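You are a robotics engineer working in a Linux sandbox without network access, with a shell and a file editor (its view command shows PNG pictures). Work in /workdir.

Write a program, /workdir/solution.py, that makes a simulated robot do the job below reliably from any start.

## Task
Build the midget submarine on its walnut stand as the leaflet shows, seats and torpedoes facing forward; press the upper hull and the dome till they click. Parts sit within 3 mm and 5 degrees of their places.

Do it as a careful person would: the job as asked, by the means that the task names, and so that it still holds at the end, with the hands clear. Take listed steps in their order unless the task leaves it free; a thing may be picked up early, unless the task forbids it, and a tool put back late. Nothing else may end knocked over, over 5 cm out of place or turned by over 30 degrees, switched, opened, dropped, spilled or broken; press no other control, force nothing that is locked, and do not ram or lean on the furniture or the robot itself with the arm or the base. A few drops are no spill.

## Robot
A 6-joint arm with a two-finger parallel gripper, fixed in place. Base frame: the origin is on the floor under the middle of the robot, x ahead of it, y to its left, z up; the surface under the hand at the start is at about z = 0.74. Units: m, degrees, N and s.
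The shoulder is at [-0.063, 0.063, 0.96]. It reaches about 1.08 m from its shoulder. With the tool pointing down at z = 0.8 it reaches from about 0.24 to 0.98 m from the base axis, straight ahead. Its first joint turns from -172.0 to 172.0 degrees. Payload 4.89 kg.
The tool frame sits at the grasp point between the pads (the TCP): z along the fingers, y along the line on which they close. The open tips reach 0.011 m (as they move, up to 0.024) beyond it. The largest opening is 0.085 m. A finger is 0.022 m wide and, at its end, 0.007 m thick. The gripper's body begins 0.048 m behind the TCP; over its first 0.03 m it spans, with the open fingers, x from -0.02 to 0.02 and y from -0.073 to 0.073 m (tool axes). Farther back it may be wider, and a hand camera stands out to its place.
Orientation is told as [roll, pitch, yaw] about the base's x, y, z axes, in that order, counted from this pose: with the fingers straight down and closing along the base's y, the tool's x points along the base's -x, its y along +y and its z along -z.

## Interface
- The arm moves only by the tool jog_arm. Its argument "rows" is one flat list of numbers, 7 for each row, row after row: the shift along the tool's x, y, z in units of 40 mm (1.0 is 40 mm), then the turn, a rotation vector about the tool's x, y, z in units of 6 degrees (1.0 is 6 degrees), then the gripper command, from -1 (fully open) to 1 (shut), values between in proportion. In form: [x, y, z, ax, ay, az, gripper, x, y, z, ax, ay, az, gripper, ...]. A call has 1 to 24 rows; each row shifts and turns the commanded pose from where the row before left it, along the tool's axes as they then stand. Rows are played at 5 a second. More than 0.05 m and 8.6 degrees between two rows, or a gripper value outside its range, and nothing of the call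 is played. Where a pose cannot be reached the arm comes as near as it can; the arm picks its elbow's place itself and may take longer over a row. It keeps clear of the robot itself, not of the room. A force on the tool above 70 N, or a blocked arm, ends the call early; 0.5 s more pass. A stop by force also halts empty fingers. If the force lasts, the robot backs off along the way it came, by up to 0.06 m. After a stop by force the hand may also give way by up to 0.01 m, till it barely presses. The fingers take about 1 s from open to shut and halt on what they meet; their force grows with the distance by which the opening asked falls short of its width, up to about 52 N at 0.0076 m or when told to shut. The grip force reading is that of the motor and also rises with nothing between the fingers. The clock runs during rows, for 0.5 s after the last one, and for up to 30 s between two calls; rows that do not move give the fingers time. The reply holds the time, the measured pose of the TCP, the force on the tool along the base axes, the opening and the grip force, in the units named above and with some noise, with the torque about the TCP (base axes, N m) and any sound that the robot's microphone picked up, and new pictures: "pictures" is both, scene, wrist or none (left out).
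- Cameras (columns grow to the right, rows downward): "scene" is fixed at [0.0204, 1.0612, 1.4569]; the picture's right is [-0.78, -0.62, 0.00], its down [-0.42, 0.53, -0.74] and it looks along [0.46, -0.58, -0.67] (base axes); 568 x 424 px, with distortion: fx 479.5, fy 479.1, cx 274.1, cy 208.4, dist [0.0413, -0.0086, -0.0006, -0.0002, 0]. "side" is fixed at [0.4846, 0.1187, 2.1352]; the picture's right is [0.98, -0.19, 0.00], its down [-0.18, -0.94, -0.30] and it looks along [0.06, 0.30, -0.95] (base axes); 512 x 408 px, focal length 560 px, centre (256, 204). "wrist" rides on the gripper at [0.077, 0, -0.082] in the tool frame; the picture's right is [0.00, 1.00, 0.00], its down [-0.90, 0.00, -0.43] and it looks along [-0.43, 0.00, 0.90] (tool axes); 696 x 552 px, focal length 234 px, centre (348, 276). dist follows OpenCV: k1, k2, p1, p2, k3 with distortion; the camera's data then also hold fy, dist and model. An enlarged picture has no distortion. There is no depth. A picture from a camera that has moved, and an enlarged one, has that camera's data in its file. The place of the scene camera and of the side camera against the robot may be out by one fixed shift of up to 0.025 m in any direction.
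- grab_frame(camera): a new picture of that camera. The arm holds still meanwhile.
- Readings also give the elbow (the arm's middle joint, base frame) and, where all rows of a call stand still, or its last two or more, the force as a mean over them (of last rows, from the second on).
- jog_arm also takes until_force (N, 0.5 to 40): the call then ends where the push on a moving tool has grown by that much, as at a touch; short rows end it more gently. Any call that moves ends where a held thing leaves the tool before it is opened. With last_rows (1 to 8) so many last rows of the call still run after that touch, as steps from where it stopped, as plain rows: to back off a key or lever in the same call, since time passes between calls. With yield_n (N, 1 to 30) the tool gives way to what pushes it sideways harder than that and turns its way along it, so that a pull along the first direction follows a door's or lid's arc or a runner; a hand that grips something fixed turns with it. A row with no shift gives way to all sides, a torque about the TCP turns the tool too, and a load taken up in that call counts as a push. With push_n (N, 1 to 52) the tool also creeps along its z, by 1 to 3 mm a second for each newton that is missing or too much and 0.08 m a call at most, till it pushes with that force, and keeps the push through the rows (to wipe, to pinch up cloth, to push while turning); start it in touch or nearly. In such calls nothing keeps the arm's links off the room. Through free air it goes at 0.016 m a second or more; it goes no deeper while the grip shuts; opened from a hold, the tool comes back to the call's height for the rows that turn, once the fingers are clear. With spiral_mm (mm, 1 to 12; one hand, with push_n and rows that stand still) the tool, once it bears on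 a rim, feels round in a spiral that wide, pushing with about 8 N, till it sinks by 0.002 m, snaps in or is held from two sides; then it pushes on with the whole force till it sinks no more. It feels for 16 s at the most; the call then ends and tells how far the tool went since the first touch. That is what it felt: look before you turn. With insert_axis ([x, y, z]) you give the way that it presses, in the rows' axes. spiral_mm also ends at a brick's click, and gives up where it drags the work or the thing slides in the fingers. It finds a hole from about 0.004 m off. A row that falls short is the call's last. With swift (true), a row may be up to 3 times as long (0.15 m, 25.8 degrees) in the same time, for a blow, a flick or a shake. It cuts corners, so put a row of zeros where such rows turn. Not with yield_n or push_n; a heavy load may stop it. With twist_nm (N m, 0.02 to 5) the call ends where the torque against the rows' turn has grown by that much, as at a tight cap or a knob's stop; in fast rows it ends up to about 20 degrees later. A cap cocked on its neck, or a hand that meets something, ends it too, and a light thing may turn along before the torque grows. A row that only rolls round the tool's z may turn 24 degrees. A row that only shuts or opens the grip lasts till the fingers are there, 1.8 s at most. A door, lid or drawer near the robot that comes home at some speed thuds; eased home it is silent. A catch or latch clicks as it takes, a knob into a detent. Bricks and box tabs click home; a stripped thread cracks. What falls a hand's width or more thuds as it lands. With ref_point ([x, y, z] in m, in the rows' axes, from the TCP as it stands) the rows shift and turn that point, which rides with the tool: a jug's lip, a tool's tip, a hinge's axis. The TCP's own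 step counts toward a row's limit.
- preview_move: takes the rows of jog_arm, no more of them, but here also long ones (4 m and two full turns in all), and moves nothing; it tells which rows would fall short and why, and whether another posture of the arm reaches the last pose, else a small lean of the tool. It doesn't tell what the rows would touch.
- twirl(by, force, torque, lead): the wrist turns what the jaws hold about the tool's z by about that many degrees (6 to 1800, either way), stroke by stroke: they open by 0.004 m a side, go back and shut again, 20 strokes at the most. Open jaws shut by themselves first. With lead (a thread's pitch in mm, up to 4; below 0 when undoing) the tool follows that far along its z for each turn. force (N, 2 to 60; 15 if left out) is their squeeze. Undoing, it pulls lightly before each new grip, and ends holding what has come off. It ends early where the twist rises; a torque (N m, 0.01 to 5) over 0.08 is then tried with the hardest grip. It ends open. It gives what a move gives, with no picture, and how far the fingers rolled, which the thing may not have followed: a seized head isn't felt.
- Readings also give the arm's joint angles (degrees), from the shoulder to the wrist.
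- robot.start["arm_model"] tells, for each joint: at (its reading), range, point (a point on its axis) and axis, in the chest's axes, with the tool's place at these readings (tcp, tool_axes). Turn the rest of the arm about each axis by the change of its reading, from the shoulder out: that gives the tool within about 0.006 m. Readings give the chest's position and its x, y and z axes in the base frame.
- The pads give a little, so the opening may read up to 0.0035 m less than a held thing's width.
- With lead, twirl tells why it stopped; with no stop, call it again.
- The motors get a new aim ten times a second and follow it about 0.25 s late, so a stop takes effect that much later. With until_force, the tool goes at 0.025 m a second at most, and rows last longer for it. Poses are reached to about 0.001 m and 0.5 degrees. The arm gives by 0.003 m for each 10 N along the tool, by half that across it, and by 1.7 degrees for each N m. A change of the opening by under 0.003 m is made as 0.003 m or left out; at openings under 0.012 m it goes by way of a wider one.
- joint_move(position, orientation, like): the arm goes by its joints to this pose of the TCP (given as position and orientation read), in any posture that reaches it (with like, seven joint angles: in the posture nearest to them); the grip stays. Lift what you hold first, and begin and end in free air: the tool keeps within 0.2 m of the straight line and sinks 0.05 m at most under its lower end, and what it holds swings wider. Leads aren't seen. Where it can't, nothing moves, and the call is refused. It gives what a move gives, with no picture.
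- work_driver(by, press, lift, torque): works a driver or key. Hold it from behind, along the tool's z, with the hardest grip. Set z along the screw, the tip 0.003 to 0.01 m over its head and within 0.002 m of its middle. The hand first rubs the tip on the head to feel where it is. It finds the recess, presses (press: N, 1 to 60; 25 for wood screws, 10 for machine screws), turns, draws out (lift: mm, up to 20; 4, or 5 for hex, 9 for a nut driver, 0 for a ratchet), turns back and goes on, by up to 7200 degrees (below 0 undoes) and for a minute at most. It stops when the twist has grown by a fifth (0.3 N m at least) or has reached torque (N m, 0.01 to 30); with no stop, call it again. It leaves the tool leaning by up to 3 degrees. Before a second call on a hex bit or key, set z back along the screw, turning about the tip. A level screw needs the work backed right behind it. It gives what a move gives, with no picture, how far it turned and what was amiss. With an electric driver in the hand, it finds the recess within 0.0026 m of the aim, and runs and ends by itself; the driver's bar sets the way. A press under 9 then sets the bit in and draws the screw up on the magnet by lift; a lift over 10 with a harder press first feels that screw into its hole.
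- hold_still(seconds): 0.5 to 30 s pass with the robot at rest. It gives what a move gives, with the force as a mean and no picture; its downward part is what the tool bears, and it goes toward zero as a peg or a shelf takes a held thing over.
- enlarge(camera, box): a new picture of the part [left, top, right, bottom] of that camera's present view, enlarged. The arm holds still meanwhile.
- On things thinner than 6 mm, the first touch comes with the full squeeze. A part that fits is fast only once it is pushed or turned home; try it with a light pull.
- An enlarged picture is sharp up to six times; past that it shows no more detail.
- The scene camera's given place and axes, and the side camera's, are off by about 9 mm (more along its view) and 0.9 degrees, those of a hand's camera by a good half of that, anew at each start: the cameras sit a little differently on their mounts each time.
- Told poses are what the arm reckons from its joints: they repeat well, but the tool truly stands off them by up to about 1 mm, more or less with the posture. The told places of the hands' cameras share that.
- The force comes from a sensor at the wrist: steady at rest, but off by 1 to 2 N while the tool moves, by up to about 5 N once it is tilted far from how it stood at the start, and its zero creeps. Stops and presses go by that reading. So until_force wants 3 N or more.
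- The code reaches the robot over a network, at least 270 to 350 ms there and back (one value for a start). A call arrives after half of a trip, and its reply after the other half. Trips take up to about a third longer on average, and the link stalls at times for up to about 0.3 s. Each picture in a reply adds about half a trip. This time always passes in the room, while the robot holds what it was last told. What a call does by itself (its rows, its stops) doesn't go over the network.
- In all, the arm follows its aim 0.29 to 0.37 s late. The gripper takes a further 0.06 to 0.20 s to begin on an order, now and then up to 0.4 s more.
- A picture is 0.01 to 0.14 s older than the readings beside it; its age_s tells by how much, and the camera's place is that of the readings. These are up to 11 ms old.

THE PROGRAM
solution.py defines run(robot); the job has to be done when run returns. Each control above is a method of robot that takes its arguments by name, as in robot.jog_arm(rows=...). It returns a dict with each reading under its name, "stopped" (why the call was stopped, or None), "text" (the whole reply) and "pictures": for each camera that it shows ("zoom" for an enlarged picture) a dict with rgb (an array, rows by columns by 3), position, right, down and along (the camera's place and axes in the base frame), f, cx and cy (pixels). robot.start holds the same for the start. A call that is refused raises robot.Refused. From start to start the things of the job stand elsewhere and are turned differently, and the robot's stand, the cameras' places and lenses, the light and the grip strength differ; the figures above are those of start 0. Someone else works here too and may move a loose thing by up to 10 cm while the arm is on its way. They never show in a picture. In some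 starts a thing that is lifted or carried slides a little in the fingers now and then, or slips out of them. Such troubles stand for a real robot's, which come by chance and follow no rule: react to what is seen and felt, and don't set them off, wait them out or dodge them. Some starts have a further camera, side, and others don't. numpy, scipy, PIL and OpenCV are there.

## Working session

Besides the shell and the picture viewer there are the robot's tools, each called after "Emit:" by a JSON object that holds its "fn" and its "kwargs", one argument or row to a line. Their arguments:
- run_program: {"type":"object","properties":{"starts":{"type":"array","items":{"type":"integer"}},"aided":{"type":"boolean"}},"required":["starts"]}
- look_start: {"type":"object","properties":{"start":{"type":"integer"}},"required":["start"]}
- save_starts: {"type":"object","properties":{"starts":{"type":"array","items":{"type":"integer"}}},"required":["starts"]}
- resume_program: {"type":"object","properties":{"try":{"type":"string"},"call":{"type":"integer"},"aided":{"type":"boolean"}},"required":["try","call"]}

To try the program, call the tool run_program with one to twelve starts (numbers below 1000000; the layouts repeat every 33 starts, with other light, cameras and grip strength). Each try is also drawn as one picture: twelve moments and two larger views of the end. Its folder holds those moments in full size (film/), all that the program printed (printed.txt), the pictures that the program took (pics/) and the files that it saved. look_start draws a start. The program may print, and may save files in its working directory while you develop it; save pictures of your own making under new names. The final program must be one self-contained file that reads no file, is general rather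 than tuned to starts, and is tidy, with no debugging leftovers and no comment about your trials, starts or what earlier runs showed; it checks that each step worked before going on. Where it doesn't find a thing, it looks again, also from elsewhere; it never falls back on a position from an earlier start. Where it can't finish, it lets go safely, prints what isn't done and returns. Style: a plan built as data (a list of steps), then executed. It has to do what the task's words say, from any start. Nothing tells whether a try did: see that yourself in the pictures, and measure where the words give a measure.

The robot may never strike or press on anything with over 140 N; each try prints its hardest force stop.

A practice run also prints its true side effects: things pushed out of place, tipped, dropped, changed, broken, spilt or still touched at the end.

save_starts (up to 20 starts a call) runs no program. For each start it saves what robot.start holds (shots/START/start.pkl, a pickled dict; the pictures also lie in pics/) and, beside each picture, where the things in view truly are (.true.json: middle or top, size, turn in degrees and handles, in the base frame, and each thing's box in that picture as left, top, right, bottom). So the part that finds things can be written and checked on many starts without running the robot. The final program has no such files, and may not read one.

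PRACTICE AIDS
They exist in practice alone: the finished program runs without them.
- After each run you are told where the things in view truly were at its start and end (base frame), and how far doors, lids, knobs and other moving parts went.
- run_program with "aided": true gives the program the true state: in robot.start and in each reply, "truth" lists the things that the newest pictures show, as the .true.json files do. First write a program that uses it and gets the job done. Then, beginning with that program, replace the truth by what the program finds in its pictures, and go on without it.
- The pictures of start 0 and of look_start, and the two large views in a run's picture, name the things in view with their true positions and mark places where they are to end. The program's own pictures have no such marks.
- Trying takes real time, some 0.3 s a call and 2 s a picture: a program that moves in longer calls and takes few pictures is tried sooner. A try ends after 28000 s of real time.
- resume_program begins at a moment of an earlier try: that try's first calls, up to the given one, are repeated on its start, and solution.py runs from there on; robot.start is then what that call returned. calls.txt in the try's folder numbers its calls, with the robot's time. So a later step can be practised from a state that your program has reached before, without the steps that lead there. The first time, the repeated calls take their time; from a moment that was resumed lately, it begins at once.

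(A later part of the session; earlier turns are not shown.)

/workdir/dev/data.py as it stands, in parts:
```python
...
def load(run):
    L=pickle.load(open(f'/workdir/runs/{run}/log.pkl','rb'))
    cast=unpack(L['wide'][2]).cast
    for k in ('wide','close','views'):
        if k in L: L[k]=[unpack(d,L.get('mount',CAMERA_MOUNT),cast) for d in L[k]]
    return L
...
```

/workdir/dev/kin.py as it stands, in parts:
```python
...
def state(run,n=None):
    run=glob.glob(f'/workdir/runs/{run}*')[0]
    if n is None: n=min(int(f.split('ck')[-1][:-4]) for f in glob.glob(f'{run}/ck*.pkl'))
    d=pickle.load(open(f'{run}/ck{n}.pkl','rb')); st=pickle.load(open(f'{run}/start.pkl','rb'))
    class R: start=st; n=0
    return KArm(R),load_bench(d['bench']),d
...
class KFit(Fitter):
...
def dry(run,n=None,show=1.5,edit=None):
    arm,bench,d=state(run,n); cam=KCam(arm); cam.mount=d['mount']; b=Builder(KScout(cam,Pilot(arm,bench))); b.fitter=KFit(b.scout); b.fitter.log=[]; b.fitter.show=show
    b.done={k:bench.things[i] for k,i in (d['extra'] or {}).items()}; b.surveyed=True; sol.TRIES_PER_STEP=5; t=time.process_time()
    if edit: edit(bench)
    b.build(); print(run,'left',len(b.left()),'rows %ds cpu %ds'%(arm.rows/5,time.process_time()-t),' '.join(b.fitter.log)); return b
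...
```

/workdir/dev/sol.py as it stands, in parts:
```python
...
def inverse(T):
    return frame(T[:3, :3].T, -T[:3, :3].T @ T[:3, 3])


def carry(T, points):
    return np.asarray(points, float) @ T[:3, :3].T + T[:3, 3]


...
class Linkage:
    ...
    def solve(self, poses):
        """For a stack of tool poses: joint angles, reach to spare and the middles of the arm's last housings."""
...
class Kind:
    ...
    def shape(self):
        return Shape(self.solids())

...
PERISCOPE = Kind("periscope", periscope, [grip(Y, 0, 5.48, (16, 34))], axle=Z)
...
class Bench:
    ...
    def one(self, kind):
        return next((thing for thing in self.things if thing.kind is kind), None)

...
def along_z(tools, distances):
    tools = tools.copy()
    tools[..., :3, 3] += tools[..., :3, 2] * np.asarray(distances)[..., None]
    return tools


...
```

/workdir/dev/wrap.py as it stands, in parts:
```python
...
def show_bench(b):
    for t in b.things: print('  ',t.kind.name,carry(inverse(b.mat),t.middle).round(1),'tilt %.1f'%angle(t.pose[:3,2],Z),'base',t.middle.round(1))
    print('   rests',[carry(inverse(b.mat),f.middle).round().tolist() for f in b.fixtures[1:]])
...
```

```bash
cd /workdir; cat src/80_scout.py
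```

```text
# ---------------------------------------------------------------- looking for things and at them

# Spots on the mat with the heading, slant and rise from which they are seen to calibrate the camera.
CALIBRATION = (((-200, -20), -70, 35, 20), ((0, -30), -145, 30, 20), ((0, 0), -95, 35, 15), ((-280, 20), 0, 15, 10),
               ((0, -60), 0, -5, 5), ((280, 20), 0, 15, 10), ((200, -20), 80, 35, 20), ((0, -30), 140, 30, 20))
# Rows across the mat with their least slant, and the stations along each.
SWEEP = ((-110, 15, (400, 200, 0, -200, -400)), (120, 5, (-400, -200, 0, 200, 400)))
# The heights over the mat at which a fallen part may lie on the stand or in the boat.
LEDGES = (18, 60)


def heading_of(mat):
    return np.degrees(np.arctan2(mat[1, 1], mat[0, 1]))


def find_mat(arm, camera):
    """Calibrates the camera on the mat and returns the mat's frame; each time it fails, it looks from elsewhere."""
    views = [View(picture) for picture in arm.robot.start["pictures"].values()]
    for veer in (0, 15, -15, 30):
        with contextlib.suppress(Trouble):
            mat, wide, close = rough_mat(views), [], []
            for spot, heading, slant, rise in CALIBRATION:
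                pose = camera.stance(carry(mat, (*spot, 0)), heading_of(mat) + heading + veer, slant, 270, rise)
                if arm.linkage.reaches(pose[None])[0]:
                    arm.move(pose)
                    wide.append(camera.shoot())
                    close.append(camera.shoot((174, 30), 2))
            views += wide
            camera.mount, mat = calibrate(wide, close, mat)
            return mat
    raise Trouble("the camera could not be calibrated on the mat")


class Scout:
    """Keeps the bench's record of things true to what the camera sees."""

    def __init__(self, camera, pilot):
        self.camera, self.pilot, self.bench, self.arm = camera, pilot, pilot.bench, pilot.arm
        self.headings = itertools.cycle((0, 25, -25, 60, -60))
        self.phantoms = []

    def usable(self, poses):
        poses = np.array(poses)
        poses = poses[self.arm.linkage.reaches(poses, 8)]
        return poses[self.pilot.gaps(poses, 30) >= 30] if len(poses) else poses

    def sweep(self):
        """Pictures of the whole mat and of the table round it, each time from other sides."""
        views, mat, heading = [], self.bench.mat, heading_of(self.bench.mat) + next(self.headings)
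        for across, least, stations in SWEEP:
            for along in stations:
                poses = self.usable([self.camera.stance(carry(mat, (along, across, 0)), heading, slant, distance, 15)
                                     for distance in (265, 340) for slant in range(least, 50, 5)])
                if len(poses):
                    self.pilot.travel(poses[0])
                    views += [self.camera.shoot((left, 50), 2) for left in
                              (174 if along < -300 else 348, 174 if along > 300 else 0)]
        return views

    def take_stock(self, focus=None):
        """Looks the bench over, most closely round a focus, and finds anew whatever is not where it was."""
        bench, views = self.bench, [] if focus is None else self.close_ups(padded(focus[None], 70), 3)
        views += self.sweep()
        if bench.leaflet is None:
            bench.leaflet = find_leaflet(views, bench.mat)
            if bench.leaflet:
                bench.add_fixture(bench.leaflet, bench.mat)
        evidence = [Evidence(view) for view in views]
        for item in evidence if bench.leaflet else ():
            item.cover(bench.leaflet, bench.mat)
        stand = bench.one(STAND)
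        doubtful = []
        for thing in [thing for thing in bench.things if thing.root is not stand]:
            find = judge(thing.kind, thing.pose, evidence, bench.blockers(thing))
            if not plausible(find) or find.worth < 0.6 * thing.worth:
                bench.things.remove(thing)
                doubtful.append(thing)
        if stand:
            self.follow(stand, evidence)
        for thing, item in itertools.product(bench.things, evidence):
            item.explain(thing)
        for k, kind in enumerate(INVENTORY):
            if sum(thing.kind is kind for thing in bench.things) < INVENTORY[:k + 1].count(kind):
                self.seek(kind, evidence, [thing.pose for thing in doubtful if thing.kind is kind], focus)
        for rest in find_rests(evidence, bench.mat):
            if bench.rest_at(rest.middle) is None:
                bench.add_fixture(rest, np.eye(4))
        if stand := bench.one(STAND):
            self.survey(stand)

    def follow(self, stand, evidence):
        """Finds the stand with all that is built on it, in case it was moved."""
        bench, parts = self.bench, [(thing.kind.shape, inverse(stand.pose) @ thing.pose) for thing in stand.family]
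        whole = Kind("boat", lambda: [solid.moved(pose) for shape, pose in parts for solid in shape.solids])
        blockers = bench.blockers(*stand.family)
        find = judge(whole, stand.pose, evidence, blockers)
        if not convincing(find):
            find = search(whole, evidence, bench.mat, blockers)
        if not plausible(find):
            raise Trouble("the stand is not in sight")
        stand.move(find.pose)

    def seek(self, kind, evidence, last_poses, focus):
        """Searches for a thing: where it was, on the mat and the table, and on the stand and the boat.

        Finds that did not bear a closer look are passed over, till nothing else is left.
        """
        bench, stand, blockers = self.bench, self.bench.one(STAND), self.bench.blockers()
        fresh = [item.without([thing for thing in self.phantoms if thing.kind is kind]) for item in evidence]
        finds = [search(kind, fresh, bench.mat, blockers)]
        if kind is PERISCOPE:
            last_poses = last_poses + [shift(*rest.middle[:2], bench.mat[2, 3]) for rest in find_rests(fresh, bench.mat)]
        finds += [judge(kind, pose, fresh, blockers, (5, 3, 2, 1.2, 0.7)) for pose in last_poses]
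        if focus is not None and max(find.worth for find in finds) < 0.5:
            finds.append(search(kind, fresh, bench.mat, blockers, carry(inverse(bench.mat), focus)[:2], (90, 90)))
        for level in LEDGES if stand and max(find.worth for find in finds) < 0.5 else ():
            finds.append(search(kind, fresh, stand.pose @ shift(0, 35, level), blockers, (0, 0), (170, 70)))
        find = max(finds, key=lambda find: find.worth)
        if not plausible(find):
            self.phantoms = [thing for thing in self.phantoms if thing.kind is not kind]
            return
        bench.things.append(Thing(kind, kind.nearest_twin(find.pose, bench.mat), find.worth))
        for item in evidence:
            item.explain(bench.things[-1])

    def stances(self, points, count, *left_out):
        """Tool poses from which some points are in plain sight, each from another side."""
        target = (points.min(0) + points.max(0)) / 2
        distance = 150 + 0.6 * np.linalg.norm(points - target, axis=1).max()
        poses = self.usable([self.camera.stance(target, heading, slant, distance + extra, np.clip(35 - slant, 0, 20))
                             for heading in range(0, 360, 20) for slant in (20, 38, 55) for extra in (0, 50, 110)])
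        if not len(poses):
            raise Trouble("there is no place to look from")
        near = [(shape, pose) for shape, pose in self.bench.blockers(*left_out)
                if np.linalg.norm(carry(pose, shape.middle) - target) < shape.radius + 150]
        sights = (poses @ self.camera.mount)[:, :3, 3] - target
        worth = np.array([1.5 * np.mean(~hidden(points, target + sight, near)) - np.linalg.norm(sight) / 300
                          - abs(angle(sight, Z) - 42) / 100 for sight in sights])
        chosen, here = [], self.arm.pose
        for _ in range(count):
            spread = np.min([np.minimum(3 * np.abs(np.cross(unit(sights), unit(sights[k]))[:, 2]), 1.2) for k in chosen] or [0], axis=0)
            joints = self.arm.linkage.solve(np.r_[[here], poses])[0]
            chosen.append(np.argmax(worth + spread - np.abs(joints[1:] - joints[0]).max(1) / 600))
            here = poses[chosen[-1]]
        return poses[chosen]

    def close_ups(self, points, count, *left_out):
        views = []
        if not self.arm.load:
            self.arm.asked = FULL_OPENING
        for pose in self.stances(points, count, *left_out):
            self.pilot.travel(pose)
            views.append(self.camera.frame_up(padded(points, 14)))
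        return views

    def examine(self, thing):
        """Measures a loose thing from close by."""
        bench, views = self.bench, self.close_ups(thing.points, 2, thing)
        known, blockers = [other for other in bench.things if other is not thing], bench.blockers(thing)
        evidence = [Evidence(view, known) for view in views]
        find = disambiguate(thing.kind, judge(thing.kind, thing.pose, evidence, blockers), evidence, bench.mat, blockers)
        if not convincing(find):
            find = search(thing.kind, evidence, bench.mat, blockers, carry(inverse(bench.mat), thing.middle)[:2], (50, 50))
        if not convincing(find):
            bench.things.remove(thing)
            self.phantoms.append(thing)
            raise Trouble(f"the {thing.kind.name} is not where it was")
        pose = lettering_up(find.pose, views) if thing.kind is NAMEPLATE else find.pose
        thing.move(thing.kind.nearest_twin(pose, thing.pose))
        thing.move(self.measure(thing, views))

    def measure(self, thing, views):
        """Fits a thing from where it is thought to be; the stand is taken to lie flat on the mat."""
        guess, slack, axes = thing.pose, (4, 4, 4, 5, 5, 5), thing.pose[:3, :3].T
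        if thing.kind is STAND:
            guess, slack, axes = swing(guess[:3, 2], Z) @ frame(guess[:3, :3]), (4, 4, 0.3, 0.001, 0.001, 3), axes[:2]
            guess[:3, 3] = *thing.pose[:2, 3], self.bench.mat[2, 3]
        found = best_fit(thing.kind.shape, guess, views, self.bench.blockers(thing), hops_along(*axes), slack=slack)
        if found.support < 0.4:
            raise Trouble(f"the {thing.kind.name} is not where it should be")
        return found.pose

    def survey(self, thing):
        """Measures a thing of the assembly from all round."""
        thing.move(self.measure(thing, self.close_ups(thing.points, 3, thing, *thing.riders)))

    def sight(self, thing, points):
        """Places a thing, and all that is joined to it, as it lies from where the hand now is."""
        view = self.camera.frame_up(points)
        found = fit(thing.kind.shape, thing.pose, [view], self.bench.blockers(thing), (2.5, 1.5, 1, 0.7),
                    (0.6, 0.6, 0.15, 0.01, 0.01, 0.5))
        if found.support < 0.35 or not thing.kind.same(found.pose, thing.pose, 2.5, 3):
            raise Trouble(f"the {thing.kind.name} is not where it was")
        thing.root.move(found.pose @ inverse(thing.pose) @ thing.root.pose)

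    def sight_load(self, doubt=0.0):
        """Measures how the load sits between the fingers; tells whether it has slid.

        From one picture, a slide downwards looks much like a shift across. So the load is taken to sit
        as it was gripped, or else to have sunk, or else to have turned too, unless the edges say otherwise.
        """
        arm, kind, guess, closing = self.arm, self.arm.load.kind, self.arm.load_pose, self.arm.pose[:3, 1]
        view = self.camera.frame_up(padded(carry(guess, kind.outermost), 12))
        view.screens.pop()
        down = unit(closing * closing[2] - Z)
        pivot = carry(arm.hold, (0, 0, tip_depth(arm.opening) - 5))
        fitting = dict(shape=kind.shape, guess=guess, views=[view], blockers=(), pivot=pivot, blind=closing)
        sliding = dict(fitting, drift=0.3, axes=np.array([np.cross(closing, down), closing, down]).T)
        turns = [about(carry(guess, pivot), turn(closing, degrees)) for degrees in (5, -5, 12, -12)]
        fits = (fit(**fitting, reaches=(2.5, 1.5, 1, 0.6), slack=(0.5, 0.5, 0.1, 0.1, 0.5, 0.1), axes=arm.pose[:3, :3]),
                best_fit(**sliding, hops=hops_along(down), slack=(0.03, 0.3, 8, 0.3, 0.5, 0.3)),
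                best_fit(**sliding, hops=(hops_along(down) + turns) * 2, slack=(0.03, 0.3, 8, 0.3, 10, 0.3)))
        strayed = np.linalg.norm(carry(fits[0].pose, pivot) - carry(guess, pivot)) > 0.9
        choice = np.argmax([found.support - odds * (1 - doubt) for found, odds in zip(fits, (0.3 * strayed, 0.12, 0.24))])
        if fits[choice].support < 0.4 or not kind.same(fits[choice].pose, guess, 20, 30):
            raise Trouble(f"the {kind.name} has shifted in the fingers")
        arm.hold = inverse(fits[choice].pose) @ arm.pose
        return choice > 0


def lettering_up(pose, views):
    """The nameplate's pose, or that pose upside down if the lettering lies in its lower half."""
    def roughness(pose):
        x, z = np.meshgrid(np.arange(-29, 29, 0.5), np.arange(14.3, 17.5, 0.5))
        strips = [sample(view.shades, view.project(carry(pose, np.stack(
            [x, 0 * x + 2.04 * np.sign(carry(inverse(pose), view.eye)[1]), z], -1)))) for view in views]
        return np.percentile(np.abs(np.diff(strips, axis=2)).mean(-1), 70, axis=(1, 2)).sum()

    flipped = pose @ half_turn(X, NAMEPLATE.shape.middle)
    return flipped if roughness(flipped) > roughness(pose) else pose


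def padded(points, by):
    return (points[:, None] + by * np.r_[np.eye(3), -np.eye(3)]).reshape(-1, 3)


def plausible(find):
    return find.worth > 0.1


def convincing(find):
    return find.worth > 0.15 and find.support > 0.4
```

```bash
cd /workdir; cat src/85_hands.py src/90_build.py
```

```text
# ---------------------------------------------------------------- taking and placing

HOVER = 32.0
SQUEEZE = 8.0
TOUCH = 5.0
PULL = 8.0
TRIES = [0.55 * np.sqrt(k) * np.array([np.cos(2.4 * k), np.sin(2.4 * k), 0]) for k in range(12)]
# The cradle arms clasp the pillars without any play. So the arms of one side go down beside the pillars
# and bear on them while the others are lowered: (across, up, roll in degrees) from the first touch.
ROCKING = ((-1, 2.4, 2), (-1, -1.3, 2), (3, -1.3, 2), (3, -2.6, 2), (3, -2.6, -1), (0, -2.6, 0))


class Fitter:
    """Takes parts and puts them in their places."""

    def __init__(self, scout):
        self.scout, self.pilot, self.bench, self.arm = scout, scout.pilot, scout.bench, scout.arm

    def take(self, thing, plan):
        arm, back = self.arm, shift(0, 0, -HOVER)
        thing.pose, arm.asked = plan.source, plan.opening
        self.pilot.travel(thing.pose @ plan.hold @ back)
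        self.scout.sight(thing, padded(thing.points, 10))
        tool = thing.pose @ plan.hold
        arm.settle(tool @ back, tool[:3, 2], np.zeros((1, 3)), min(0.9, (plan.opening - plan.width) / 6))
        if arm.feel(tool, TOUCH, 5):
            raise Trouble("the fingers met something on their way")
        arm.set_opening(plan.width - SQUEEZE)
        if not -2.5 < arm.opening - plan.width < 1.5:
            raise Trouble("the fingers did not close on it")
        off = inverse(tool) @ arm.pose
        self.bench.things.remove(thing)
        arm.load, arm.hold = thing, plan.hold @ shift(off[0, 3], 0, off[2, 3]) @ frame(spin(spin_vector(off) * Y))
        lifts = np.array([shift(0, 0, height) @ arm.aim for height in range(28, 4, -2)])
        if arm.feel(lifts[np.argmax(self.pilot.gaps(lifts, 8).round())], PULL, 4):
            self.let_go(plan.opening)
            raise Trouble("it is stuck")

    def stand_off(self, tool, way, least):
        """How far back along the way the hand and its load are clear of everything."""
        distances = least + np.arange(0, 60, 3.0)
        poses = np.array([shift(-way * distance) @ tool for distance in distances])
        return distances[np.argmax(np.minimum(self.pilot.gaps(poses, 8), 7.5) + 99 * self.arm.linkage.reaches(poses, 2))]

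    def insert(self, step, carrier, local):
        """Feels the load into its place, from a little to one side whenever it lands on the rim."""
        arm, corners = self.arm, self.arm.load.kind.outermost
        way = carrier.pose[:3, :3] @ step.way
        ahead = corners @ local[:3, :3].T @ step.way
        leading = corners[ahead > ahead.max() - step.depth - 0.5]
        back = shift(-way * self.stand_off(carrier.pose @ local @ arm.hold, way, step.depth + 7))
        self.pilot.travel(back @ carrier.pose @ local @ arm.hold)
        for k, offset in enumerate(TRIES):
            if k % 3 == 0:
                if self.scout.sight_load(k / len(TRIES)):
                    self.check_hold(carrier.pose @ local, way)
                self.scout.sight(carrier, padded(carry(carrier.pose @ local, corners), 25))
            tool = shift(carry(swing(Z, way), offset)) @ carrier.pose @ local @ arm.hold
            arm.settle(back @ tool, way, carry(inverse(arm.hold), 0.6 * leading + 0.4 * leading.mean(0)),
                       0.35 + np.ptp(leading, axis=0).max() / 1200)
            free = arm.force
            arm.feel(shift(4 * way) @ tool, TOUCH, 1.5)
            if self.seat(step, tool, way, free) or arm.feel(back @ tool, PULL, 4):
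                return
        raise Trouble("it does not go into its place")

    def seat(self, step, tool, way, free):
        """Pushes the load home if it has entered its guide; tells whether it has."""
        def left(pose):
            return (tool - pose)[:3, 3] @ way

        arm = self.arm
        if left(arm.pose) > step.depth - 2.5:
            return False
        for side in SIDES * 2 if step.rock else ():
            top = left(arm.pose)
            self.rock(step.rock, side)
            if left(arm.press(way, 12, free, 3)) < max(top - 0.6, 1):
                arm.press(way, 28, free, 3)
                return True
        return left(arm.press(way, 9, free, left(arm.pose) + 1.5)) < (5 if step.click else 2)

    def rock(self, pivot, side):
        arm, poses = self.arm, [self.arm.aim]
        for across, up, roll in ROCKING:
            goal = arm.load_pose @ shift(0, side * across, up) @ about(pivot, turn(X, side * roll)) @ arm.hold
            poses += arm.line(poses[-1], goal, 0.7, 0.5) + [goal]
        arm.play(poses[1:], rest=1)

    def click(self, spot):
        """Presses down at a spot with the shut fingers; tells whether it clicked."""
        arm, clicks, way = self.arm, self.arm.clicks, -spot[:3, 2]
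        tools = np.array([spot @ turn(Z, yaw) @ frame(DOWN) @ shift(0, 0, -tip_depth(0)) for yaw in (0, 180)])
        tool = tools[np.abs(arm.linkage.solve(tools)[0] - arm.linkage.solve(arm.pose[None])[0]).max(1).argmin()]
        back = shift(-way * 12)
        self.pilot.travel(shift(-way * 60) @ tool)
        arm.set_opening(0)
        arm.move(back @ tool)
        arm.settle(back @ tool, way, np.zeros((1, 3)), 0.6)
        free = arm.force
        if arm.feel(shift(way * 8) @ tool, TOUCH, 1.5):
            arm.press(way, 56, free, 8)
        arm.move(shift(-way * 60) @ arm.aim, step=15)
        return arm.clicks > clicks

    def rate_hold(self, poses, way=-Z):
        """What it would cost to set the load into each pose, held as it is."""
        arm = self.arm
        holds = Holds(*map(np.array, ([arm.hold], [arm.opening], [-1.0], [0.0], [0.0])))
        return rate_holds(self.bench, arm.linkage, arm.load, holds, poses, RELEASE, way).cost[:, 0]

    def check_hold(self, goal, way):
        if self.rate_hold(goal[None], way)[0] == np.inf:
            raise Trouble("it has slid too far in the fingers")

    def set_down(self, goal, opening):
        arm, above = self.arm, shift(0, 0, 20)
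        self.pilot.travel(above @ goal @ arm.hold)
        with contextlib.suppress(Trouble):
            self.scout.sight_load()
        if not arm.feel(shift(0, 0, -6) @ goal @ arm.hold, 4, 2):
            arm.feel(shift(0, 0, -25) @ arm.aim, 4, 2)
        self.let_go(opening)

    def put_back(self):
        """Lays the load on a free spot or where it was taken from, or else straight down."""
        arm, load, opening = self.arm, self.arm.load, self.arm.opening + 6
        places = lay_bys(self.bench, load, steady_downs(load.kind)) + [load.pose[None]]
        places += lay_bys(self.bench, load, [-arm.load_pose[2, :3]])
        costs = [np.minimum(self.rate_hold(poses), 99) + 0.3 * k for k, poses in enumerate(places)]
        for k in np.argsort([cost.min() for cost in costs]):
            with contextlib.suppress(Trouble):
                if arm.load:
                    self.set_down(places[k][costs[k].argmin()], opening)
        if arm.load:
            arm.feel(shift(0, 0, -400) @ arm.aim, 4, 5)
            self.let_go(opening)

    def let_go(self, opening):
        arm, thing = self.arm, self.arm.load
        thing.pose, arm.load = arm.load_pose, None
        self.bench.things.append(thing)
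        arm.set_opening(opening)
        backs = along_z(np.tile(arm.aim, (6, 1, 1)), -np.linspace(HOVER, RELEASE.retreat, 6))
        arm.move(backs[np.argmax(arm.linkage.reaches(backs, 2) + np.linspace(0.5, 0, 6))], step=8)

    def withdraw(self):
        """Empties the hand and takes it out from among the things."""
        arm = self.arm
        if arm.load:
            self.put_back()
        elif self.pilot.gaps(arm.pose[None], 10)[0] < 10:
            arm.set_opening(max(arm.asked, arm.opening + 5))
            arm.feel(arm.aim @ shift(0, 0, -HOVER), 15, 5)


# ---------------------------------------------------------------- carrying out the plan

TRIES_PER_STEP = 12
TOLERANCE = (2.4, 4.0)
SNAGS = (Trouble, ValueError, IndexError, cv2.error)


class Builder:
    """Works through the steps of the plan."""

    def __init__(self, scout):
        self.scout, self.fitter, self.bench, self.arm = scout, Fitter(scout), scout.bench, scout.arm
        self.done, self.surveyed, self.focus = {}, False, None

    def left(self):
        return [step for step in PLAN if step.label not in self.done]

    def build(self):
        """Goes on till the plan is done and reviewed, or one step has failed too often."""
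        tries = Counter()
        while True:
            step = next(iter(self.left()), None)
            label = step.label if step else "last look"
            tries[label] += 1
            if tries[label] > TRIES_PER_STEP:
                return
            try:
                if not self.surveyed:
                    self.fitter.withdraw()
                    self.scout.take_stock(self.focus)
                    self.surveyed = True
                if not step or step.kind is UPPER_HULL or tries[label] % 4 == 0:
                    self.review()
                if not step:
                    return
                self.advance(step)
            except SNAGS as snag:
                print(f"{label}: {snag}")
                self.surveyed, self.focus = False, np.r_[self.arm.pose[:2, 3], self.bench.mat[2, 3] + 20]

    def advance(self, step):
        """Carries the step's part once: to its place or, if it has to be turned over, to a spot on the mat."""
        bench, fitter = self.bench, self.fitter
        carrier = bench.one(step.carrier)
        loose = [thing for thing in bench.things if thing.kind is step.kind and not thing.carrier]
        if not carrier or not loose:
            raise Trouble(f"the {(step.kind if carrier else step.carrier).name} is not in sight")
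        place = carrier.pose @ shift(step.place)
        if step.kind is LOWER_HULL:
            self.make_room(Thing(LOWER_HULL, place))
        part = min(loose, key=lambda thing: apart(thing.pose, place)[0])
        self.scout.examine(part)
        clicks = self.arm.clicks
        if not step.kind.same(part.pose, place, *TOLERANCE):
            goals = np.array([goal for twin in step.kind.twins for goal in variants(step.kind, place @ twin, 2.5)])
            plan = plan_carry(bench, self.arm.linkage, part, goals, place[:3, :3] @ step.way)
            local = inverse(carrier.pose) @ plan.goal
            fitter.take(part, plan)
            if not plan.final:
                return fitter.set_down(plan.goal, plan.release)
            fitter.insert(step, carrier, local)
            fitter.let_go(plan.release)
        if step.click and self.arm.clicks == clicks:
            fitter.click(carrier.pose @ shift(step.place) @ shift(step.click))
        self.check(step, part, carrier)
        part.carrier, self.done[step.label] = carrier, part
        carrier.riders.append(part)

    def make_room(self, hull):
        """Carries the loose parts aside that would be hard to get at under the hull."""
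        def cost(part):
            return rate_holds(bench, linkage, part, holds_of(part.kind), np.array(variants(part.kind, part.pose)), PICK).cost.min()

        bench, linkage = self.bench, self.arm.linkage
        for part in [thing for thing in bench.things if thing.kind.shape.radius < 60 and not thing.carrier]:
            if LOWER_HULL.shape.clearance(carry(inverse(hull.pose), part.points), 70).min() < 70:
                bench.things.append(hull)
                hampered = cost(part)
                bench.things.remove(hull)
                if hampered > cost(part) + 1.2:
                    self.scout.examine(part)
                    spots = lay_bys(bench, part, [-part.pose[2, :3], *steady_downs(part.kind)])
                    plan = plan_carry(bench, linkage, part, np.concatenate(spots), -Z)
                    self.fitter.take(part, plan)
                    self.fitter.set_down(plan.goal, plan.release)

    def check(self, step, part, carrier):
        views = self.scout.close_ups(padded(part.points, 8), 2, part)
        carrier.root.move(self.scout.measure(carrier, views) @ inverse(carrier.pose) @ carrier.root.pose)
        part.move(self.scout.measure(part, views))
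        if not step.kind.same(part.pose, carrier.pose @ shift(step.place), *TOLERANCE):
            raise Trouble("it does not sit in its place")

    def review(self):
        """Looks over the mounted parts that can still be reached; one that has left its place is to be done again."""
        steps = [step for step in PLAN if step.label in self.done and not self.done[step.label].riders
                 and not (step.place[2] == POCKET_FLOOR and UPPER_HULL.name in self.done)]
        parts = [self.done[step.label] for step in steps]
        views = parts and self.scout.close_ups(np.concatenate([part.points for part in parts]), 4, *parts)
        for step, part in zip(steps, parts):
            with contextlib.suppress(Trouble):
                if step.kind.same(self.scout.measure(part, views), part.pose, 1.5, 3):
                    continue
            try:
                self.check(step, part, part.carrier)
            except Trouble:
                part.carrier.riders.remove(self.done.pop(step.label))
                part.carrier = None
                raise Trouble(f"the {step.label} has left its place") from None

    def retire(self):
        """Lets go of whatever is held and raises the hand clear of the work."""
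        with contextlib.suppress(*SNAGS):
            self.fitter.withdraw()
            pilot = self.scout.pilot
            pilot.travel(pilot.raised(self.arm.pose, self.bench.mat[2, 3] + 230))


def run(robot):
    arm = Arm(robot)
    camera = Camera(arm)
    try:
        bench = Bench(find_mat(arm, camera))
    except Trouble as trouble:
        print(f"Nothing is done: {trouble}.")
        return
    builder = Builder(Scout(camera, Pilot(arm, bench)))
    builder.build()
    builder.retire()
    left = ", ".join(step.label for step in builder.left())
    print(f"Not done: {left}." if left else "The submarine is built.")
```

```bash
cd /workdir; cat dev/wrap.py dev/kin.py dev/data.py dev/p.sh dev/ed.py build.sh; ls runs | tail -20; df -h . | tail -1
```

```text
"""dev wrapper: logging proxy, checkpoints"""
import sys,pickle,time,os,traceback; sys.path.insert(0,'/workdir/dev')
import sol
from sol import *
np.set_printoptions(suppress=True,precision=2,linewidth=200)
KINDS={k.name:k for k in INVENTORY}
class Proxy:
    def __init__(s,robot,start=None,n=0):
        s.r=robot; s.start=start or robot.start; s.n=n; s.Refused=robot.Refused; s.verbose=False
    def __getattr__(s,name):
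        f=getattr(s.r,name)
        def g(**k):
            rep=f(**k); s.n+=1
            if rep.get('stopped') or s.verbose and name!='enlarge' or 'click' in rep['text'] or 'thud' in rep['text']:
                print('   #%d %s t=%.1f'%(s.n,name,rep['time_s']),{a:b for a,b in k.items() if a!='rows'},len(k.get('rows',[]))//7,np.array(rep['position'])*1000,rep['orientation'],'F',rep['wrist_force'],'M',rep['moment'],'op',rep['opening'],rep['finger_force'],'|',rep['stopped'],[l for l in rep['text'].split('\n') if 'click' in l or 'thud' in l],[k for k in rep if k not in s.start and k not in ('text','stopped','mean force')] if 'click' in rep['text'] else '')
            odd=[l for l in rep['text'].split('\n') if l.split(':')[0] not in USUAL and not l.startswith(('stopped','joints allow'))]
            if odd and name=='jog_arm': print('   #%d ODD'%s.n,odd,[k for k in rep if k not in s.start and k not in USUAL])
            return rep
        return g
USUAL={'time_s','position','orientation','wrist_force','mean force','moment','opening','finger_force','joint angles','elbow','chest position','chest axes','',"joints allow a turn about the tool's z of"}
SHOTS=[]
_shoot=Camera.shoot
def shoot(self,*a,**k):
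    v=_shoot(self,*a,**k); v.n=self.arm.robot.n
    with open('shots.pkl','ab') as f: pickle.dump(dict(n=v.n,f=v.f,centre=v.centre,tool=v.tool,opening=self.arm.opening,load=self.arm.load and (self.arm.load.kind.name,self.arm.load_pose),mount=self.mount,cast=v.cast),f)
    return v
Camera.shoot=shoot
def dump_bench(b):
    ix={id(t):i for i,t in enumerate(b.things)}
    return dict(mat=b.mat,things=[(t.kind.name,t.pose,t.carrier is not None,[ix[id(r)] for r in t.riders]) for t in b.things],worth=[t.worth for t in b.things],
        fixtures=[(f.kind.shape.solids,f.pose) for f in b.fixtures[1:]],leaflet=b.leaflet and b.leaflet.solids)
def load_bench(d):
    b=Bench(d['mat']); b.things=[Thing(KINDS[n],p) for n,p,_,_ in d['things']]
    for t,(_,_,m,r) in zip(b.things,d['things']): t.riders=[b.things[i] for i in r]; [setattr(q,'carrier',t) for q in t.riders]
    for t,w in zip(b.things,d.get('worth',[])): t.worth=w
    for so,p in d['fixtures']: b.add_fixture(Shape(so),p)
    b.leaflet=d['leaflet'] and Shape(d['leaflet'])
    return b
def checkpoint(robot,cam,bench,extra=None,tag=''):
    if not os.path.exists('start.pkl'): pickle.dump(robot.start,open('start.pkl','wb'))
    pickle.dump(dict(n=robot.n,mount=cam.mount,bench=dump_bench(bench),asked=cam.arm.asked,extra=extra),open('ck%d.pkl'%robot.n,'wb'))
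    print('== checkpoint',robot.n,tag,'t=%.0f cpu=%.0f'%(cam.arm.reply['time_s'],time.process_time()))
def restore(robot,run,n):
    d=pickle.load(open(f'/workdir/runs/{run}/ck{n}.pkl','rb'))
    px=Proxy(robot,pickle.load(open(f'/workdir/runs/{run}/start.pkl','rb')),n)
    arm=Arm(px); arm.note(robot.start); arm.aim=arm.pose; arm.asked=d['asked']; cam=Camera(arm); cam.mount=d['mount']
    return px,arm,cam,load_bench(d['bench']),d['extra']
def rel(ref,T):
    D=inverse(ref)@T; return 't%s r%s'%(D[:3,3].round(2),np.degrees(spin_vector(D)).round(2))
def show_bench(b):
    for t in b.things: print('  ',t.kind.name,carry(inverse(b.mat),t.middle).round(1),'tilt %.1f'%angle(t.pose[:3,2],Z),'base',t.middle.round(1))
    print('   rests',[carry(inverse(b.mat),f.middle).round().tolist() for f in b.fixtures[1:]])
def logged(cls,name,fn):
    f=getattr(cls,name); inner=getattr(sol,fn)
    def g(self,*a,**k):
        def fit2(shape,guess,views,*b,**c):
            r=inner(shape,guess,views,*b,**c); kn=next((k.name for k in INVENTORY if k.shape is shape),'?'); print('    %s %s #%s: %s sup %.2f len %d'%(name,kn,views[-1].n,rel(guess,r.pose),r.support,r.length))
            with open('fits.pkl','ab') as fh: pickle.dump(dict(name=name,kind=kn,guess=guess,pose=r.pose,views=[v.n for v in views],bench=[(t.kind.name,t.pose) for t in self.bench.things]),fh)
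            return r
        setattr(sol,fn,fit2)
        try: return f(self,*a,**k)
        finally: setattr(sol,fn,inner)
    setattr(cls,name,g)
for n,fn in (('sight','fit'),('measure','best_fit')): logged(Scout,n,fn)
_sl=Scout.sight_load
def sl(self,*x):
    a=self.arm; g=a.load_pose; out=[]; f0,b0=sol.fit,sol.best_fit
    def f(*x,**k):
        r=f0(*x,**k)
        if not out: out.append(r)
        return r
    def b(*x,**k): r=b0(*x,**k); out.append(r); return r
    sol.fit,sol.best_fit=f,b; slid=None
    try: slid=_sl(self,*x); return slid
    finally:
        sol.fit,sol.best_fit=f0,b0; print('    %s #%d'%('SLID '+rel(g,a.load_pose) if slid else 'load',a.robot.n),*['%s %.2f/%d |'%(rel(g,r.pose),r.support,r.length) for r in out])
        with open('fits.pkl','ab') as fh: pickle.dump(dict(name='load',kind=a.load.kind.name,guess=g,pose=a.load_pose,views=[a.robot.n]),fh)
Scout.sight_load=sl
_seek=Scout.seek
def seek(self,kind,*ev):
    n=len(self.bench.things); _seek(self,kind,*ev); t=self.bench.things[-1] if len(self.bench.things)>n else None
    if getattr(self,'n_stock',0)>1 or not t or t.worth<.3: print('    seek',kind.name,t and '%.2f %s tilt %d'%(t.worth,carry(inverse(self.bench.mat),t.middle).round(),angle(t.pose[:3,2],Z)))
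Scout.seek=seek
_ts=Scout.take_stock
def ts(self,*a): self.n_stock=getattr(self,'n_stock',0)+1; _ts(self,*a); print('  stock taken t=%.0f cpu=%.0f'%(self.arm.reply['time_s'],time.process_time()))
Scout.take_stock=ts
def tolog(): sys.stdout=open('log.txt','w',buffering=1)
def verbose():
    """logs takes, seats, presses, results; checkpoints after each step"""
    take,seat,press,check,rock,play=Fitter.take,Fitter.seat,Arm.press,Builder.check,Fitter.rock,Arm.play
    def take2(s,thing,plan):
        print('TAKE',thing.kind.name,'final %d cost %.1f w %.1f open %d/%d tilt %d>%d'%(plan.final,plan.cost,plan.width,plan.opening,plan.release,angle((plan.source@plan.hold)[:3,2],-Z),angle((plan.goal@plan.hold)[:3,2],-Z)),'tip',carry(plan.hold,(0,0,tip_depth(plan.width))).round(1),'axis',plan.hold[:3,1].round(),'#%d t=%.0f'%(s.arm.robot.n,s.arm.reply['time_s']))
        take(s,thing,plan); print('    held: op %.1f f %s'%(s.arm.opening,s.arm.reply['finger_force']))
    def seat2(s,step,tool,way,free):
        g=tool@inverse(s.arm.hold); s.goal=g; print('  in',rel(g,s.arm.load_pose),'#%d'%s.arm.robot.n); r=seat(s,step,tool,way,free)
        if r: print('  seated',rel(g,s.arm.load_pose))
        return r
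    def rock2(s,*a): rock(s,*a); print('  rocked',rel(s.goal,s.arm.load_pose))
    def press2(s,way,force,free,reach):
        out=[]; p0=s.pose
        def play2(*a,**k): r=play(s,*a,**k); out.append('%.1f:%.0f'%((s.pose-p0)[:3,3]@way,(free-s.force)@way)); return r
        s.play=play2
        try: return press(s,way,force,free,reach)
        finally: del s.play; print('  press',force,' '.join(out))
    def check2(s,step,part,carrier):
        try: check(s,step,part,carrier)
        finally: g=carrier.pose@shift(step.place); print('  RESULT',step.label,rel(g,step.kind.nearest_twin(part.pose,g)))
    adv=Builder.advance
    def adv2(s,step):
        checkpoint(s.arm.robot,s.scout.camera,s.bench,{k:s.bench.things.index(t) for k,t in s.done.items()},'before '+step.label); adv(s,step)
    Builder.advance=adv2
    Fitter.take,Fitter.seat,Arm.press,Builder.check,Fitter.rock=take2,seat2,press2,check2,rock2
"""kinematic dry run of the whole plan from a checkpoint, no vision, no physics"""
from wrap import *
import glob
def state(run,n=None):
    run=glob.glob(f'/workdir/runs/{run}*')[0]
    if n is None: n=min(int(f.split('ck')[-1][:-4]) for f in glob.glob(f'{run}/ck*.pkl'))
    d=pickle.load(open(f'{run}/ck{n}.pkl','rb')); st=pickle.load(open(f'{run}/start.pkl','rb'))
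    class R: start=st; n=0
    return KArm(R),load_bench(d['bench']),d
class KArm(Arm):
    rows=0; worst=99
    def play(s,poses,rest=0,**o):
        s.rows+=len(poses)+rest+4
        if len(poses):
            if not s.linkage.reaches(np.array(poses),0).all(): print('     !! unreachable rows',traceback.extract_stack(limit=3)[0].name)
            s.pose=s.aim=poses[-1]
        s.opening=max(s.asked,getattr(s,'width',0))
    def settle(s,goal,*a): s.play([goal])
    def press(s,*a): return s.pose
    def feel(s,goal,force,step):
        f=sys._getframe(1).f_code.co_name
        if f=='set_down': s.play(s.line(s.aim,shift(0,0,6)@goal,step)); return True
        s.play(s.line(s.aim,goal,step)); return f=='click'
class KCam(Camera):
    def frame_up(s,*a): pass
class KScout(Scout):
    def examine(s,t): s.close_ups(t.points,2,t)
    def sight(s,*a): pass
    def sight_load(s,*a): return False
    def measure(s,t,v): return t.pose
    def take_stock(s,*a): pass
class KFit(Fitter):
    def take(s,thing,plan):
        s.log.append('%s%s(%.1f %d>%d w%d/%d)'%(thing.kind.name,'' if plan.final else '*',plan.cost,angle((plan.source@plan.hold)[:3,2],-Z),angle((plan.goal@plan.hold)[:3,2],-Z),plan.width,plan.opening)) if plan.cost>s.show or not plan.final else 0
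        s.arm.width=plan.width; Fitter.take(s,thing,plan)
    def seat(s,step,tool,*a): s.arm.pose=s.arm.aim=tool; return True
    def let_go(s,o): s.arm.width=0; Fitter.let_go(s,o)
    def click(s,*a): Fitter.click(s,*a); s.arm.clicks+=1; return True
def dry(run,n=None,show=1.5,edit=None):
    arm,bench,d=state(run,n); cam=KCam(arm); cam.mount=d['mount']; b=Builder(KScout(cam,Pilot(arm,bench))); b.fitter=KFit(b.scout); b.fitter.log=[]; b.fitter.show=show
    b.done={k:bench.things[i] for k,i in (d['extra'] or {}).items()}; b.surveyed=True; sol.TRIES_PER_STEP=5; t=time.process_time()
    if edit: edit(bench)
    b.build(); print(run,'left',len(b.left()),'rows %ds cpu %ds'%(arm.rows/5,time.process_time()-t),' '.join(b.fitter.log)); return b
if __name__=='__main__':
    for r in sys.argv[1:]: dry(r)
import sys,pickle,time,glob; sys.path.insert(0,'/workdir/dev')
from sol import *
from tools import sheet
np.set_printoptions(suppress=True,precision=2,linewidth=170)
def unpack(d,mount=CAMERA_MOUNT,cast=None):
    p=dict(rgb=cv2.imdecode(d['png'],1),f=d['f'],cx=d['centre'][0]+.5,cy=d['centre'][1]+.5,right=X,down=Y,along=Z,position=X)
    v=View(p,d.get('cast',cast)); v.pose,v.tool,v.opening=d['tool']@mount,d['tool'],d['opening']; v.screens=[(gripper(round(v.opening)),v.tool)]; return v
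def load(run):
    L=pickle.load(open(f'/workdir/runs/{run}/log.pkl','rb'))
    cast=unpack(L['wide'][2]).cast
    for k in ('wide','close','views'):
        if k in L: L[k]=[unpack(d,L.get('mount',CAMERA_MOUNT),cast) for d in L[k]]
    return L
def dots(im,q,c=(255,0,255)):
    q=np.round(q).astype(int); ok=(q[:,0]>=0)&(q[:,1]>=0)&(q[:,0]<im.shape[1])&(q[:,1]<im.shape[0]); im[q[ok,1],q[ok,0]]=c; return im
def loadcal(run):
    import os
    L=load(run); fn=f'/workdir/runs/{run}/cal.pkl'
    if not os.path.exists(fn): pickle.dump(calibrate(L['wide'],L['close'],L['rough']),open(fn,'wb'))
    L['mount'],L['mat']=pickle.load(open(fn,'rb'))
    for v in L['wide']+L['close']+L['views']: v.pose=v.tool@L['mount']
    return L
def crop(v,c,span_,n=200,shapes=(),gamma=.75):
    z=unit(c-v.eye); x=unit(np.cross(z,Z if abs(z[2])<.97 else Y)); R=np.array([x,np.cross(z,x),z]).T; f=n*np.linalg.norm(c-v.eye)/span_
    K=lambda f,c:np.array([[f,0,c[0]],[0,f,c[1]],[0,0,1]]); cc=np.array([n/2-.5]*2)
    im=cv2.warpPerspective(v.rgb,K(v.f,v.centre)@v.pose[:3,:3].T@R@np.linalg.inv(K(f,cc)),(n,n),flags=cv2.INTER_CUBIC|cv2.WARP_INVERSE_MAP)
    im=(255*(im/255.)**gamma).astype('u1')
    for (sh,T),col in zip(shapes,[(255,0,255),(255,255,0),(0,255,255)]*9):
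        P=(carry(T,sh.outline(carry(inverse(T),v.eye),span_/n*3).points)-v.eye)@R; dots(im,P[:,:2]/P[:,2:]*f+cc,col)
    return im
def seeing(views,c,n=4,margin=20):
    vs=[v for v in views if v.shows(v.project(c),margin)]
    return sorted(vs,key=lambda v:np.linalg.norm(v.eye-c)/v.f)[:n]
import json
NAMES={'lower hull':lower_hull,'blue electric motor':motor,'green diesel engine':engine,'cream bulkhead':bulkhead,'crew seat':seat,'red battery bank':battery,'conning tower':tower,'silver periscope':periscope,'black air mast':mast,'bow casing':casing,'tail fin':fin,'ring propeller':propeller,'red-nosed torpedo':torpedo}
def truth(k):
    T={}
    for fn in glob.glob(f'/workdir/shots/{k%33}/pics/*.true.json'):
        for t in json.load(open(fn))['things']: T[(t['name'],tuple(t['centre']))]=t
    return list(T.values())
def plot(x,y,n=300,equal=False):
    x,y=np.asarray(x,float),np.asarray(y,float)
    im=np.full((n,n,3),255,'u1'); fx=lambda a:int(10+(a-x.min())/(np.ptp(x)+1e-9)*(n-20)); fy=lambda b:int(n-20-(b-y.min())/(np.ptp(y)+1e-9)*(n-40))
    cv2.line(im,(fx(0),0),(fx(0),n),(200,200,200)); cv2.line(im,(0,fy(0)),(n,fy(0)),(200,200,200))
    for a,b in zip(x,y): cv2.circle(im,(fx(a),fy(b)),2,(0,0,200),-1)
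    cv2.putText(im,'x %.2f..%.2f y %.2f..%.2f'%(x.min(),x.max(),y.min(),y.max()),(5,n-4),0,.4,(200,0,0)); cv2.rectangle(im,(0,0),(n-1,n-1),(0,0,0)); return im
KINDS={k.name:k for k in INVENTORY}
def unpickle_all(fn):
    out=[]
    with open(fn,'rb') as f:
        while True:
            try: out.append(pickle.load(f))
            except EOFError: return out
class Shots:
    def __init__(s,run):
        s.dir=glob.glob(f'/workdir/runs/{run}*')[0]; s.meta={d['n']:d for d in unpickle_all(s.dir+'/shots.pkl')}
        s.files={int(f.split('/')[-1].split('_')[0]):f for f in glob.glob(s.dir+'/pics/*_zoom.png')}
        s.files=dict(zip(sorted(s.meta),[s.files[k] for k in sorted(s.files)][-len(s.meta):])); s.off=0
    def __getitem__(s,n):
        d=s.meta[n]; p=dict(rgb=cv2.imread(s.files[n-s.off])[...,::-1].copy(),f=d['f'],cx=d['centre'][0]+.5,cy=d['centre'][1]+.5,right=X,down=Y,along=Z,position=X)
        v=View(p,d['cast']); v.pose,v.tool,v.opening,v.n=d['tool']@d['mount'],d['tool'],d['opening'],n
        v.screens=[(gripper(round(v.opening)),v.tool)]+([(KINDS[d['load'][0]].shape,d['load'][1])] if d.get('load') else []); return v
    @property
    def fits(s): return unpickle_all(s.dir+'/fits.pkl')
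def over(v,shapes,gamma=.7,spacing=None):
    im=(255*(v.rgb/255.)**gamma).astype('u1')
    for (sh,T),col in zip(shapes,[(255,0,255),(255,255,0),(0,255,255)]*9):
        P=carry(T,sh.outline(carry(inverse(T),v.eye),spacing or 4*np.linalg.norm(carry(T,sh.middle)-v.eye)/v.f).points); q=v.project(P)
        for d in ((0,0),(1,0),(0,1),(1,1)): dots(im,q+d,col)
    return im
def rel(ref,T):
    D=inverse(ref)@T; return 't%s r%s'%(D[:3,3].round(2),np.degrees(spin_vector(D)).round(2))
#!/bin/bash
# print a run's log without the noise; third argument: further pattern to leave out
d=$(ls -d /workdir/runs/${1}* | head -1); sed 's/the force on the tool changed by.*got//' $d/log.txt | grep -v "stopped in row [0-9]*:  \[\]" | grep -Ev "${3:-xxxxx}" | sed -E 's/\[ +/[/g; s/ +\]/]/g; s/([0-9.]) +/\1 /g' | cut -c1-${2:-200}
def sub(fn,a,b,n=1):
    fn='/workdir/'+fn; s=open(fn).read(); assert a in s,(fn,a); open(fn,'w').write(s.replace(a,b) if n==0 else s.replace(a,b,n))
def cut(fn,a,b,new):
    """replace from marker a up to (not including) marker b; b=None: to the end"""
    fn='/workdir/'+fn; s=open(fn).read(); i=s.index(a); j=len(s) if b is None else s.index(b,i+1); open(fn,'w').write(s[:i]+new+s[j:])
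#!/bin/bash
# concatenates src into dev/sol.py (for development) 
cd /workdir; cat src/*.py > dev/sol.py
015_start9
016_start9
017_start9
018_start9
019_start9
020_start9
021_start9
022_start9
023_start9
024_start9
025_start1
025_start23
025_start5
025_start9
026_start0
026_start1
026_start13
026_start23
026_start7
026_start9
/dev/vda        252G  3.6G   78G   5% /
```

```bash
cd /workdir; ./build.sh; cd dev; cat > t7.py <<'E'
from kin import *
arm,bench,d=state('026_start9')
show_bench(bench)
p=bench.one(PERISCOPE); print(inverse(bench.mat)@p.pose)
for f in bench.fixtures[1:]: print(carry(inverse(bench.mat)@f.pose,[f.kind.shape.low,f.kind.shape.high]))
E
OMP_NUM_THREADS=1 python t7.py; (OMP_NUM_THREADS=1 python kin.py 026_start9 > /tmp/k9.txt 2>&1 &  OMP_NUM_THREADS=1 python kin.py 026_start0 > /tmp/k0.txt 2>&1; wait); cat /tmp/k9.txt /tmp/k0.txt
```

```text
   stand [-0.2 31.5 22.8] tilt 0.0 base [614.3 528.9 773. ]
   lower hull [-192.8 -111.9   20.4] tilt 0.2 base [376.7 563.8 770.6]
   upper hull [ 189.9 -129.8   16.7] tilt 0.3 base [634.6 280.4 766.9]
   torpedo [-111.6  150.5   13.7] tilt 0.4 base [619.7 691.8 763.8]
   torpedo [112.4 150.6  14.4] tilt 0.5 base [778.1 533.5 764.5]
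   conning tower [356.2 -23.7  18.9] tilt 0.3 base [827.3 237.8 769.1]
   battery [-360.4   48.2   13.9] tilt 0.3 base [371.5 795.5 764. ]
   battery [-181.4  -20.6   11.9] tilt 179.6 base [449.3 620.2 762.1]
   motor [-255.4  -15.6   14.7] tilt 1.2 base [400.6 676.1 764.8]
   engine [-235.4   74.6   14.5] tilt 0.0 base [478.6 725.7 764.7]
   seat [-290.3   99.9   14.4] tilt 2.6 base [457.6 782.4 764.6]
   seat [-186.3   56.    14.2] tilt 0.5 base [500.1 677.8 764.3]
   nameplate [150.1 -64.5  12.6] tilt 3.4 base [652.6 354.7 762.8]
   propeller [ 75.9 -45.6  13.8] tilt 1.6 base [613.6 420.6 764. ]
   bulkhead [-325.2  150.    16.1] tilt 0.4 base [468.3 842.6 766.2]
   bulkhead [-255.4  149.5   15.9] tilt 0.3 base [517.4 792.8 766.1]
   bow casing [186.8 -39.7   6.4] tilt 1.9 base [696.1 346.3 756.6]
   tail fin [264.  -37.8  16.7] tilt 0.2 base [752.1 293.  766.8]
   dome [206.8  52.4  10.6] tilt 1.4 base [775.4 397.3 760.7]
   air mast [190.4  90.6  22.5] tilt 1.0 base [790.9 435.9 772.6]
   periscope [207.1 290.1  29.9] tilt 45.0 base [943.7 565.1 780.1]
   rests [[-37.0, 305.0, 135.0], [151.0, -68.0, 4.0], [292.0, 78.0, 7.0], [347.0, 79.0, 7.0], [282.0, 127.0, 4.0], [-150.0, 141.0, 7.0], [-60.0, 141.0, 7.0], [73.0, 141.0, 7.0], [164.0, 143.0, 7.0], [-324.0, 152.0, 6.0], [-254.0, 152.0, 6.0], [282.0, 159.0, 4.0]]
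[[  0.94  -0.12   0.33 195.69]
 [ -0.12   0.77   0.63 268.15]
 [ -0.33  -0.63   0.71   5.13]
 [  0.     0.     0.     1.  ]]
[[-262.86  197.71  -11.  ]
 [ 188.53  412.59  281.59]]
[[152.01 -91.41   0.  ]
 [150.99 -43.59   8.  ]]
[[291.01  59.59   0.  ]
 [293.    96.42  14.  ]]
[[347.01  59.59   0.  ]
 [347.99  97.42  14.  ]]
[[282.   116.59   0.  ]
 [282.   137.41   8.  ]]
[[-150.    132.59    0.  ]
 [-150.    149.41   14.  ]]
[[-60.   132.59   0.  ]
 [-60.   149.41  14.  ]]
[[ 73.   133.59   0.  ]
 [ 74.   149.41  14.  ]]
[[164.   134.59   0.  ]
 [163.   150.41  14.  ]]
[[-324.    134.59    0.  ]
 [-325.    170.41   11.  ]]
[[-254.    134.59    0.  ]
 [-255.    170.41   11.  ]]
[[282.   148.59   0.  ]
 [282.   169.41   8.  ]]
periscope: there is no way to hold it
periscope: there is no way to hold it
periscope: there is no way to hold it
periscope: there is no way to hold it
periscope: there is no way to hold it
026_start9 left 5 rows 588s cpu 47s battery*(13.6 44>45 w25/35) battery(4.7 45>45 w25/35) seat(1.6 0>0 w21/31) bulkhead(1.9 14>15 w39/49)
     !! unreachable rows let_go
tail fin: there is no clear way there
tail fin: there is no clear way there
tail fin: there is no clear way there
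tail fin: there is no clear way there
026_start0 left 9 rows 483s cpu 34s battery*(14.3 30>59 w25/35) battery(4.9 45>45 w25/35) bulkhead(1.6 14>15 w39/49) bulkhead(3.1 29>30 w39/49) tail fin*(16.3 23>23 w12/23) tail fin(9.5 51>74 w12/23)
```

```bash
cd /workdir/dev; cat > t7.py <<'E'
from kin import *
lg=KFit.let_go
def f(s,o):
    arm=s.arm; backs = along_z(np.tile(arm.aim, (6, 1, 1)), -np.linspace(HOVER, 0, 6)); a,sl,_=arm.linkage.solve(backs)
    print(arm.load.kind.name,sl,a[-1]); lg(s,o)
KFit.let_go=f
dry('026_start0')
E
OMP_NUM_THREADS=1 python t7.py
```

```text
nameplate [196.51 197.68 198.79 199.83 200.81 201.72] [ 36.89  42.94  82.37 125.31  90.   -98.12]
lower hull [138.65 139.98 141.25 142.47 143.62 144.72] [ 36.56  47.35  69.32 116.67  90.   -98.45]
motor [128.12 129.6  131.02 132.38 133.69 134.93] [ 42.74  47.12  66.87 113.99  90.    -2.26]
engine [132.11 133.58 135.   136.35 137.65 138.89] [ 40.28  46.72  67.87 114.59  90.   -94.72]
battery [134.68 136.16 137.57 138.93 140.24 141.48] [ 32.79  46.37  68.52 114.89  90.    77.79]
battery [203.64 206.59 209.48 212.3  215.05 217.73] [ 59.26  51.91  85.73 114.54 147.07 -63.06]
battery [88.35 90.78 93.16 95.49 97.77 99.99] [  17.95   54.57   57.34   87.46   50.97 -125.85]
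seat [133.78 135.29 136.74 138.14 139.47 140.75] [ 37.34  46.15  68.34 114.48  90.    82.33]
seat [134.37 135.88 137.33 138.73 140.07 141.35] [ 35.48  46.07  68.49 114.55  90.   -99.52]
bulkhead [135.64 137.1  138.5  139.83 141.11 142.34] [ 34.16  46.47  68.73 112.32  75.27  78.78]
bulkhead [122.3  124.11 125.88 127.58 129.23 130.82] [ 25.33  48.82  65.81 103.63  61.91  67.57]
upper hull [127.98 129.7  131.36 132.96 134.5  135.99] [ 36.93  44.78  67.14 111.91  90.    81.93]
tail fin [302.89 303.78 304.59 305.31 305.96 306.52] [  18.84   36.14  102.79  134.08   66.78 -102.16]
tail fin [-15.66 -11.75  -7.86  -3.99  -0.13   3.7 ] [ 65.12  81.73  10.91  40.57 155.1  144.75]
     !! unreachable rows let_go
tail fin: there is no clear way there
tail fin: there is no clear way there
tail fin: there is no clear way there
tail fin: there is no clear way there
026_start0 left 9 rows 483s cpu 29s battery*(14.3 30>59 w25/35) battery(4.9 45>45 w25/35) bulkhead(1.6 14>15 w39/49) bulkhead(3.1 29>30 w39/49) tail fin*(16.3 23>23 w12/23) tail fin(9.5 51>74 w12/23)
```

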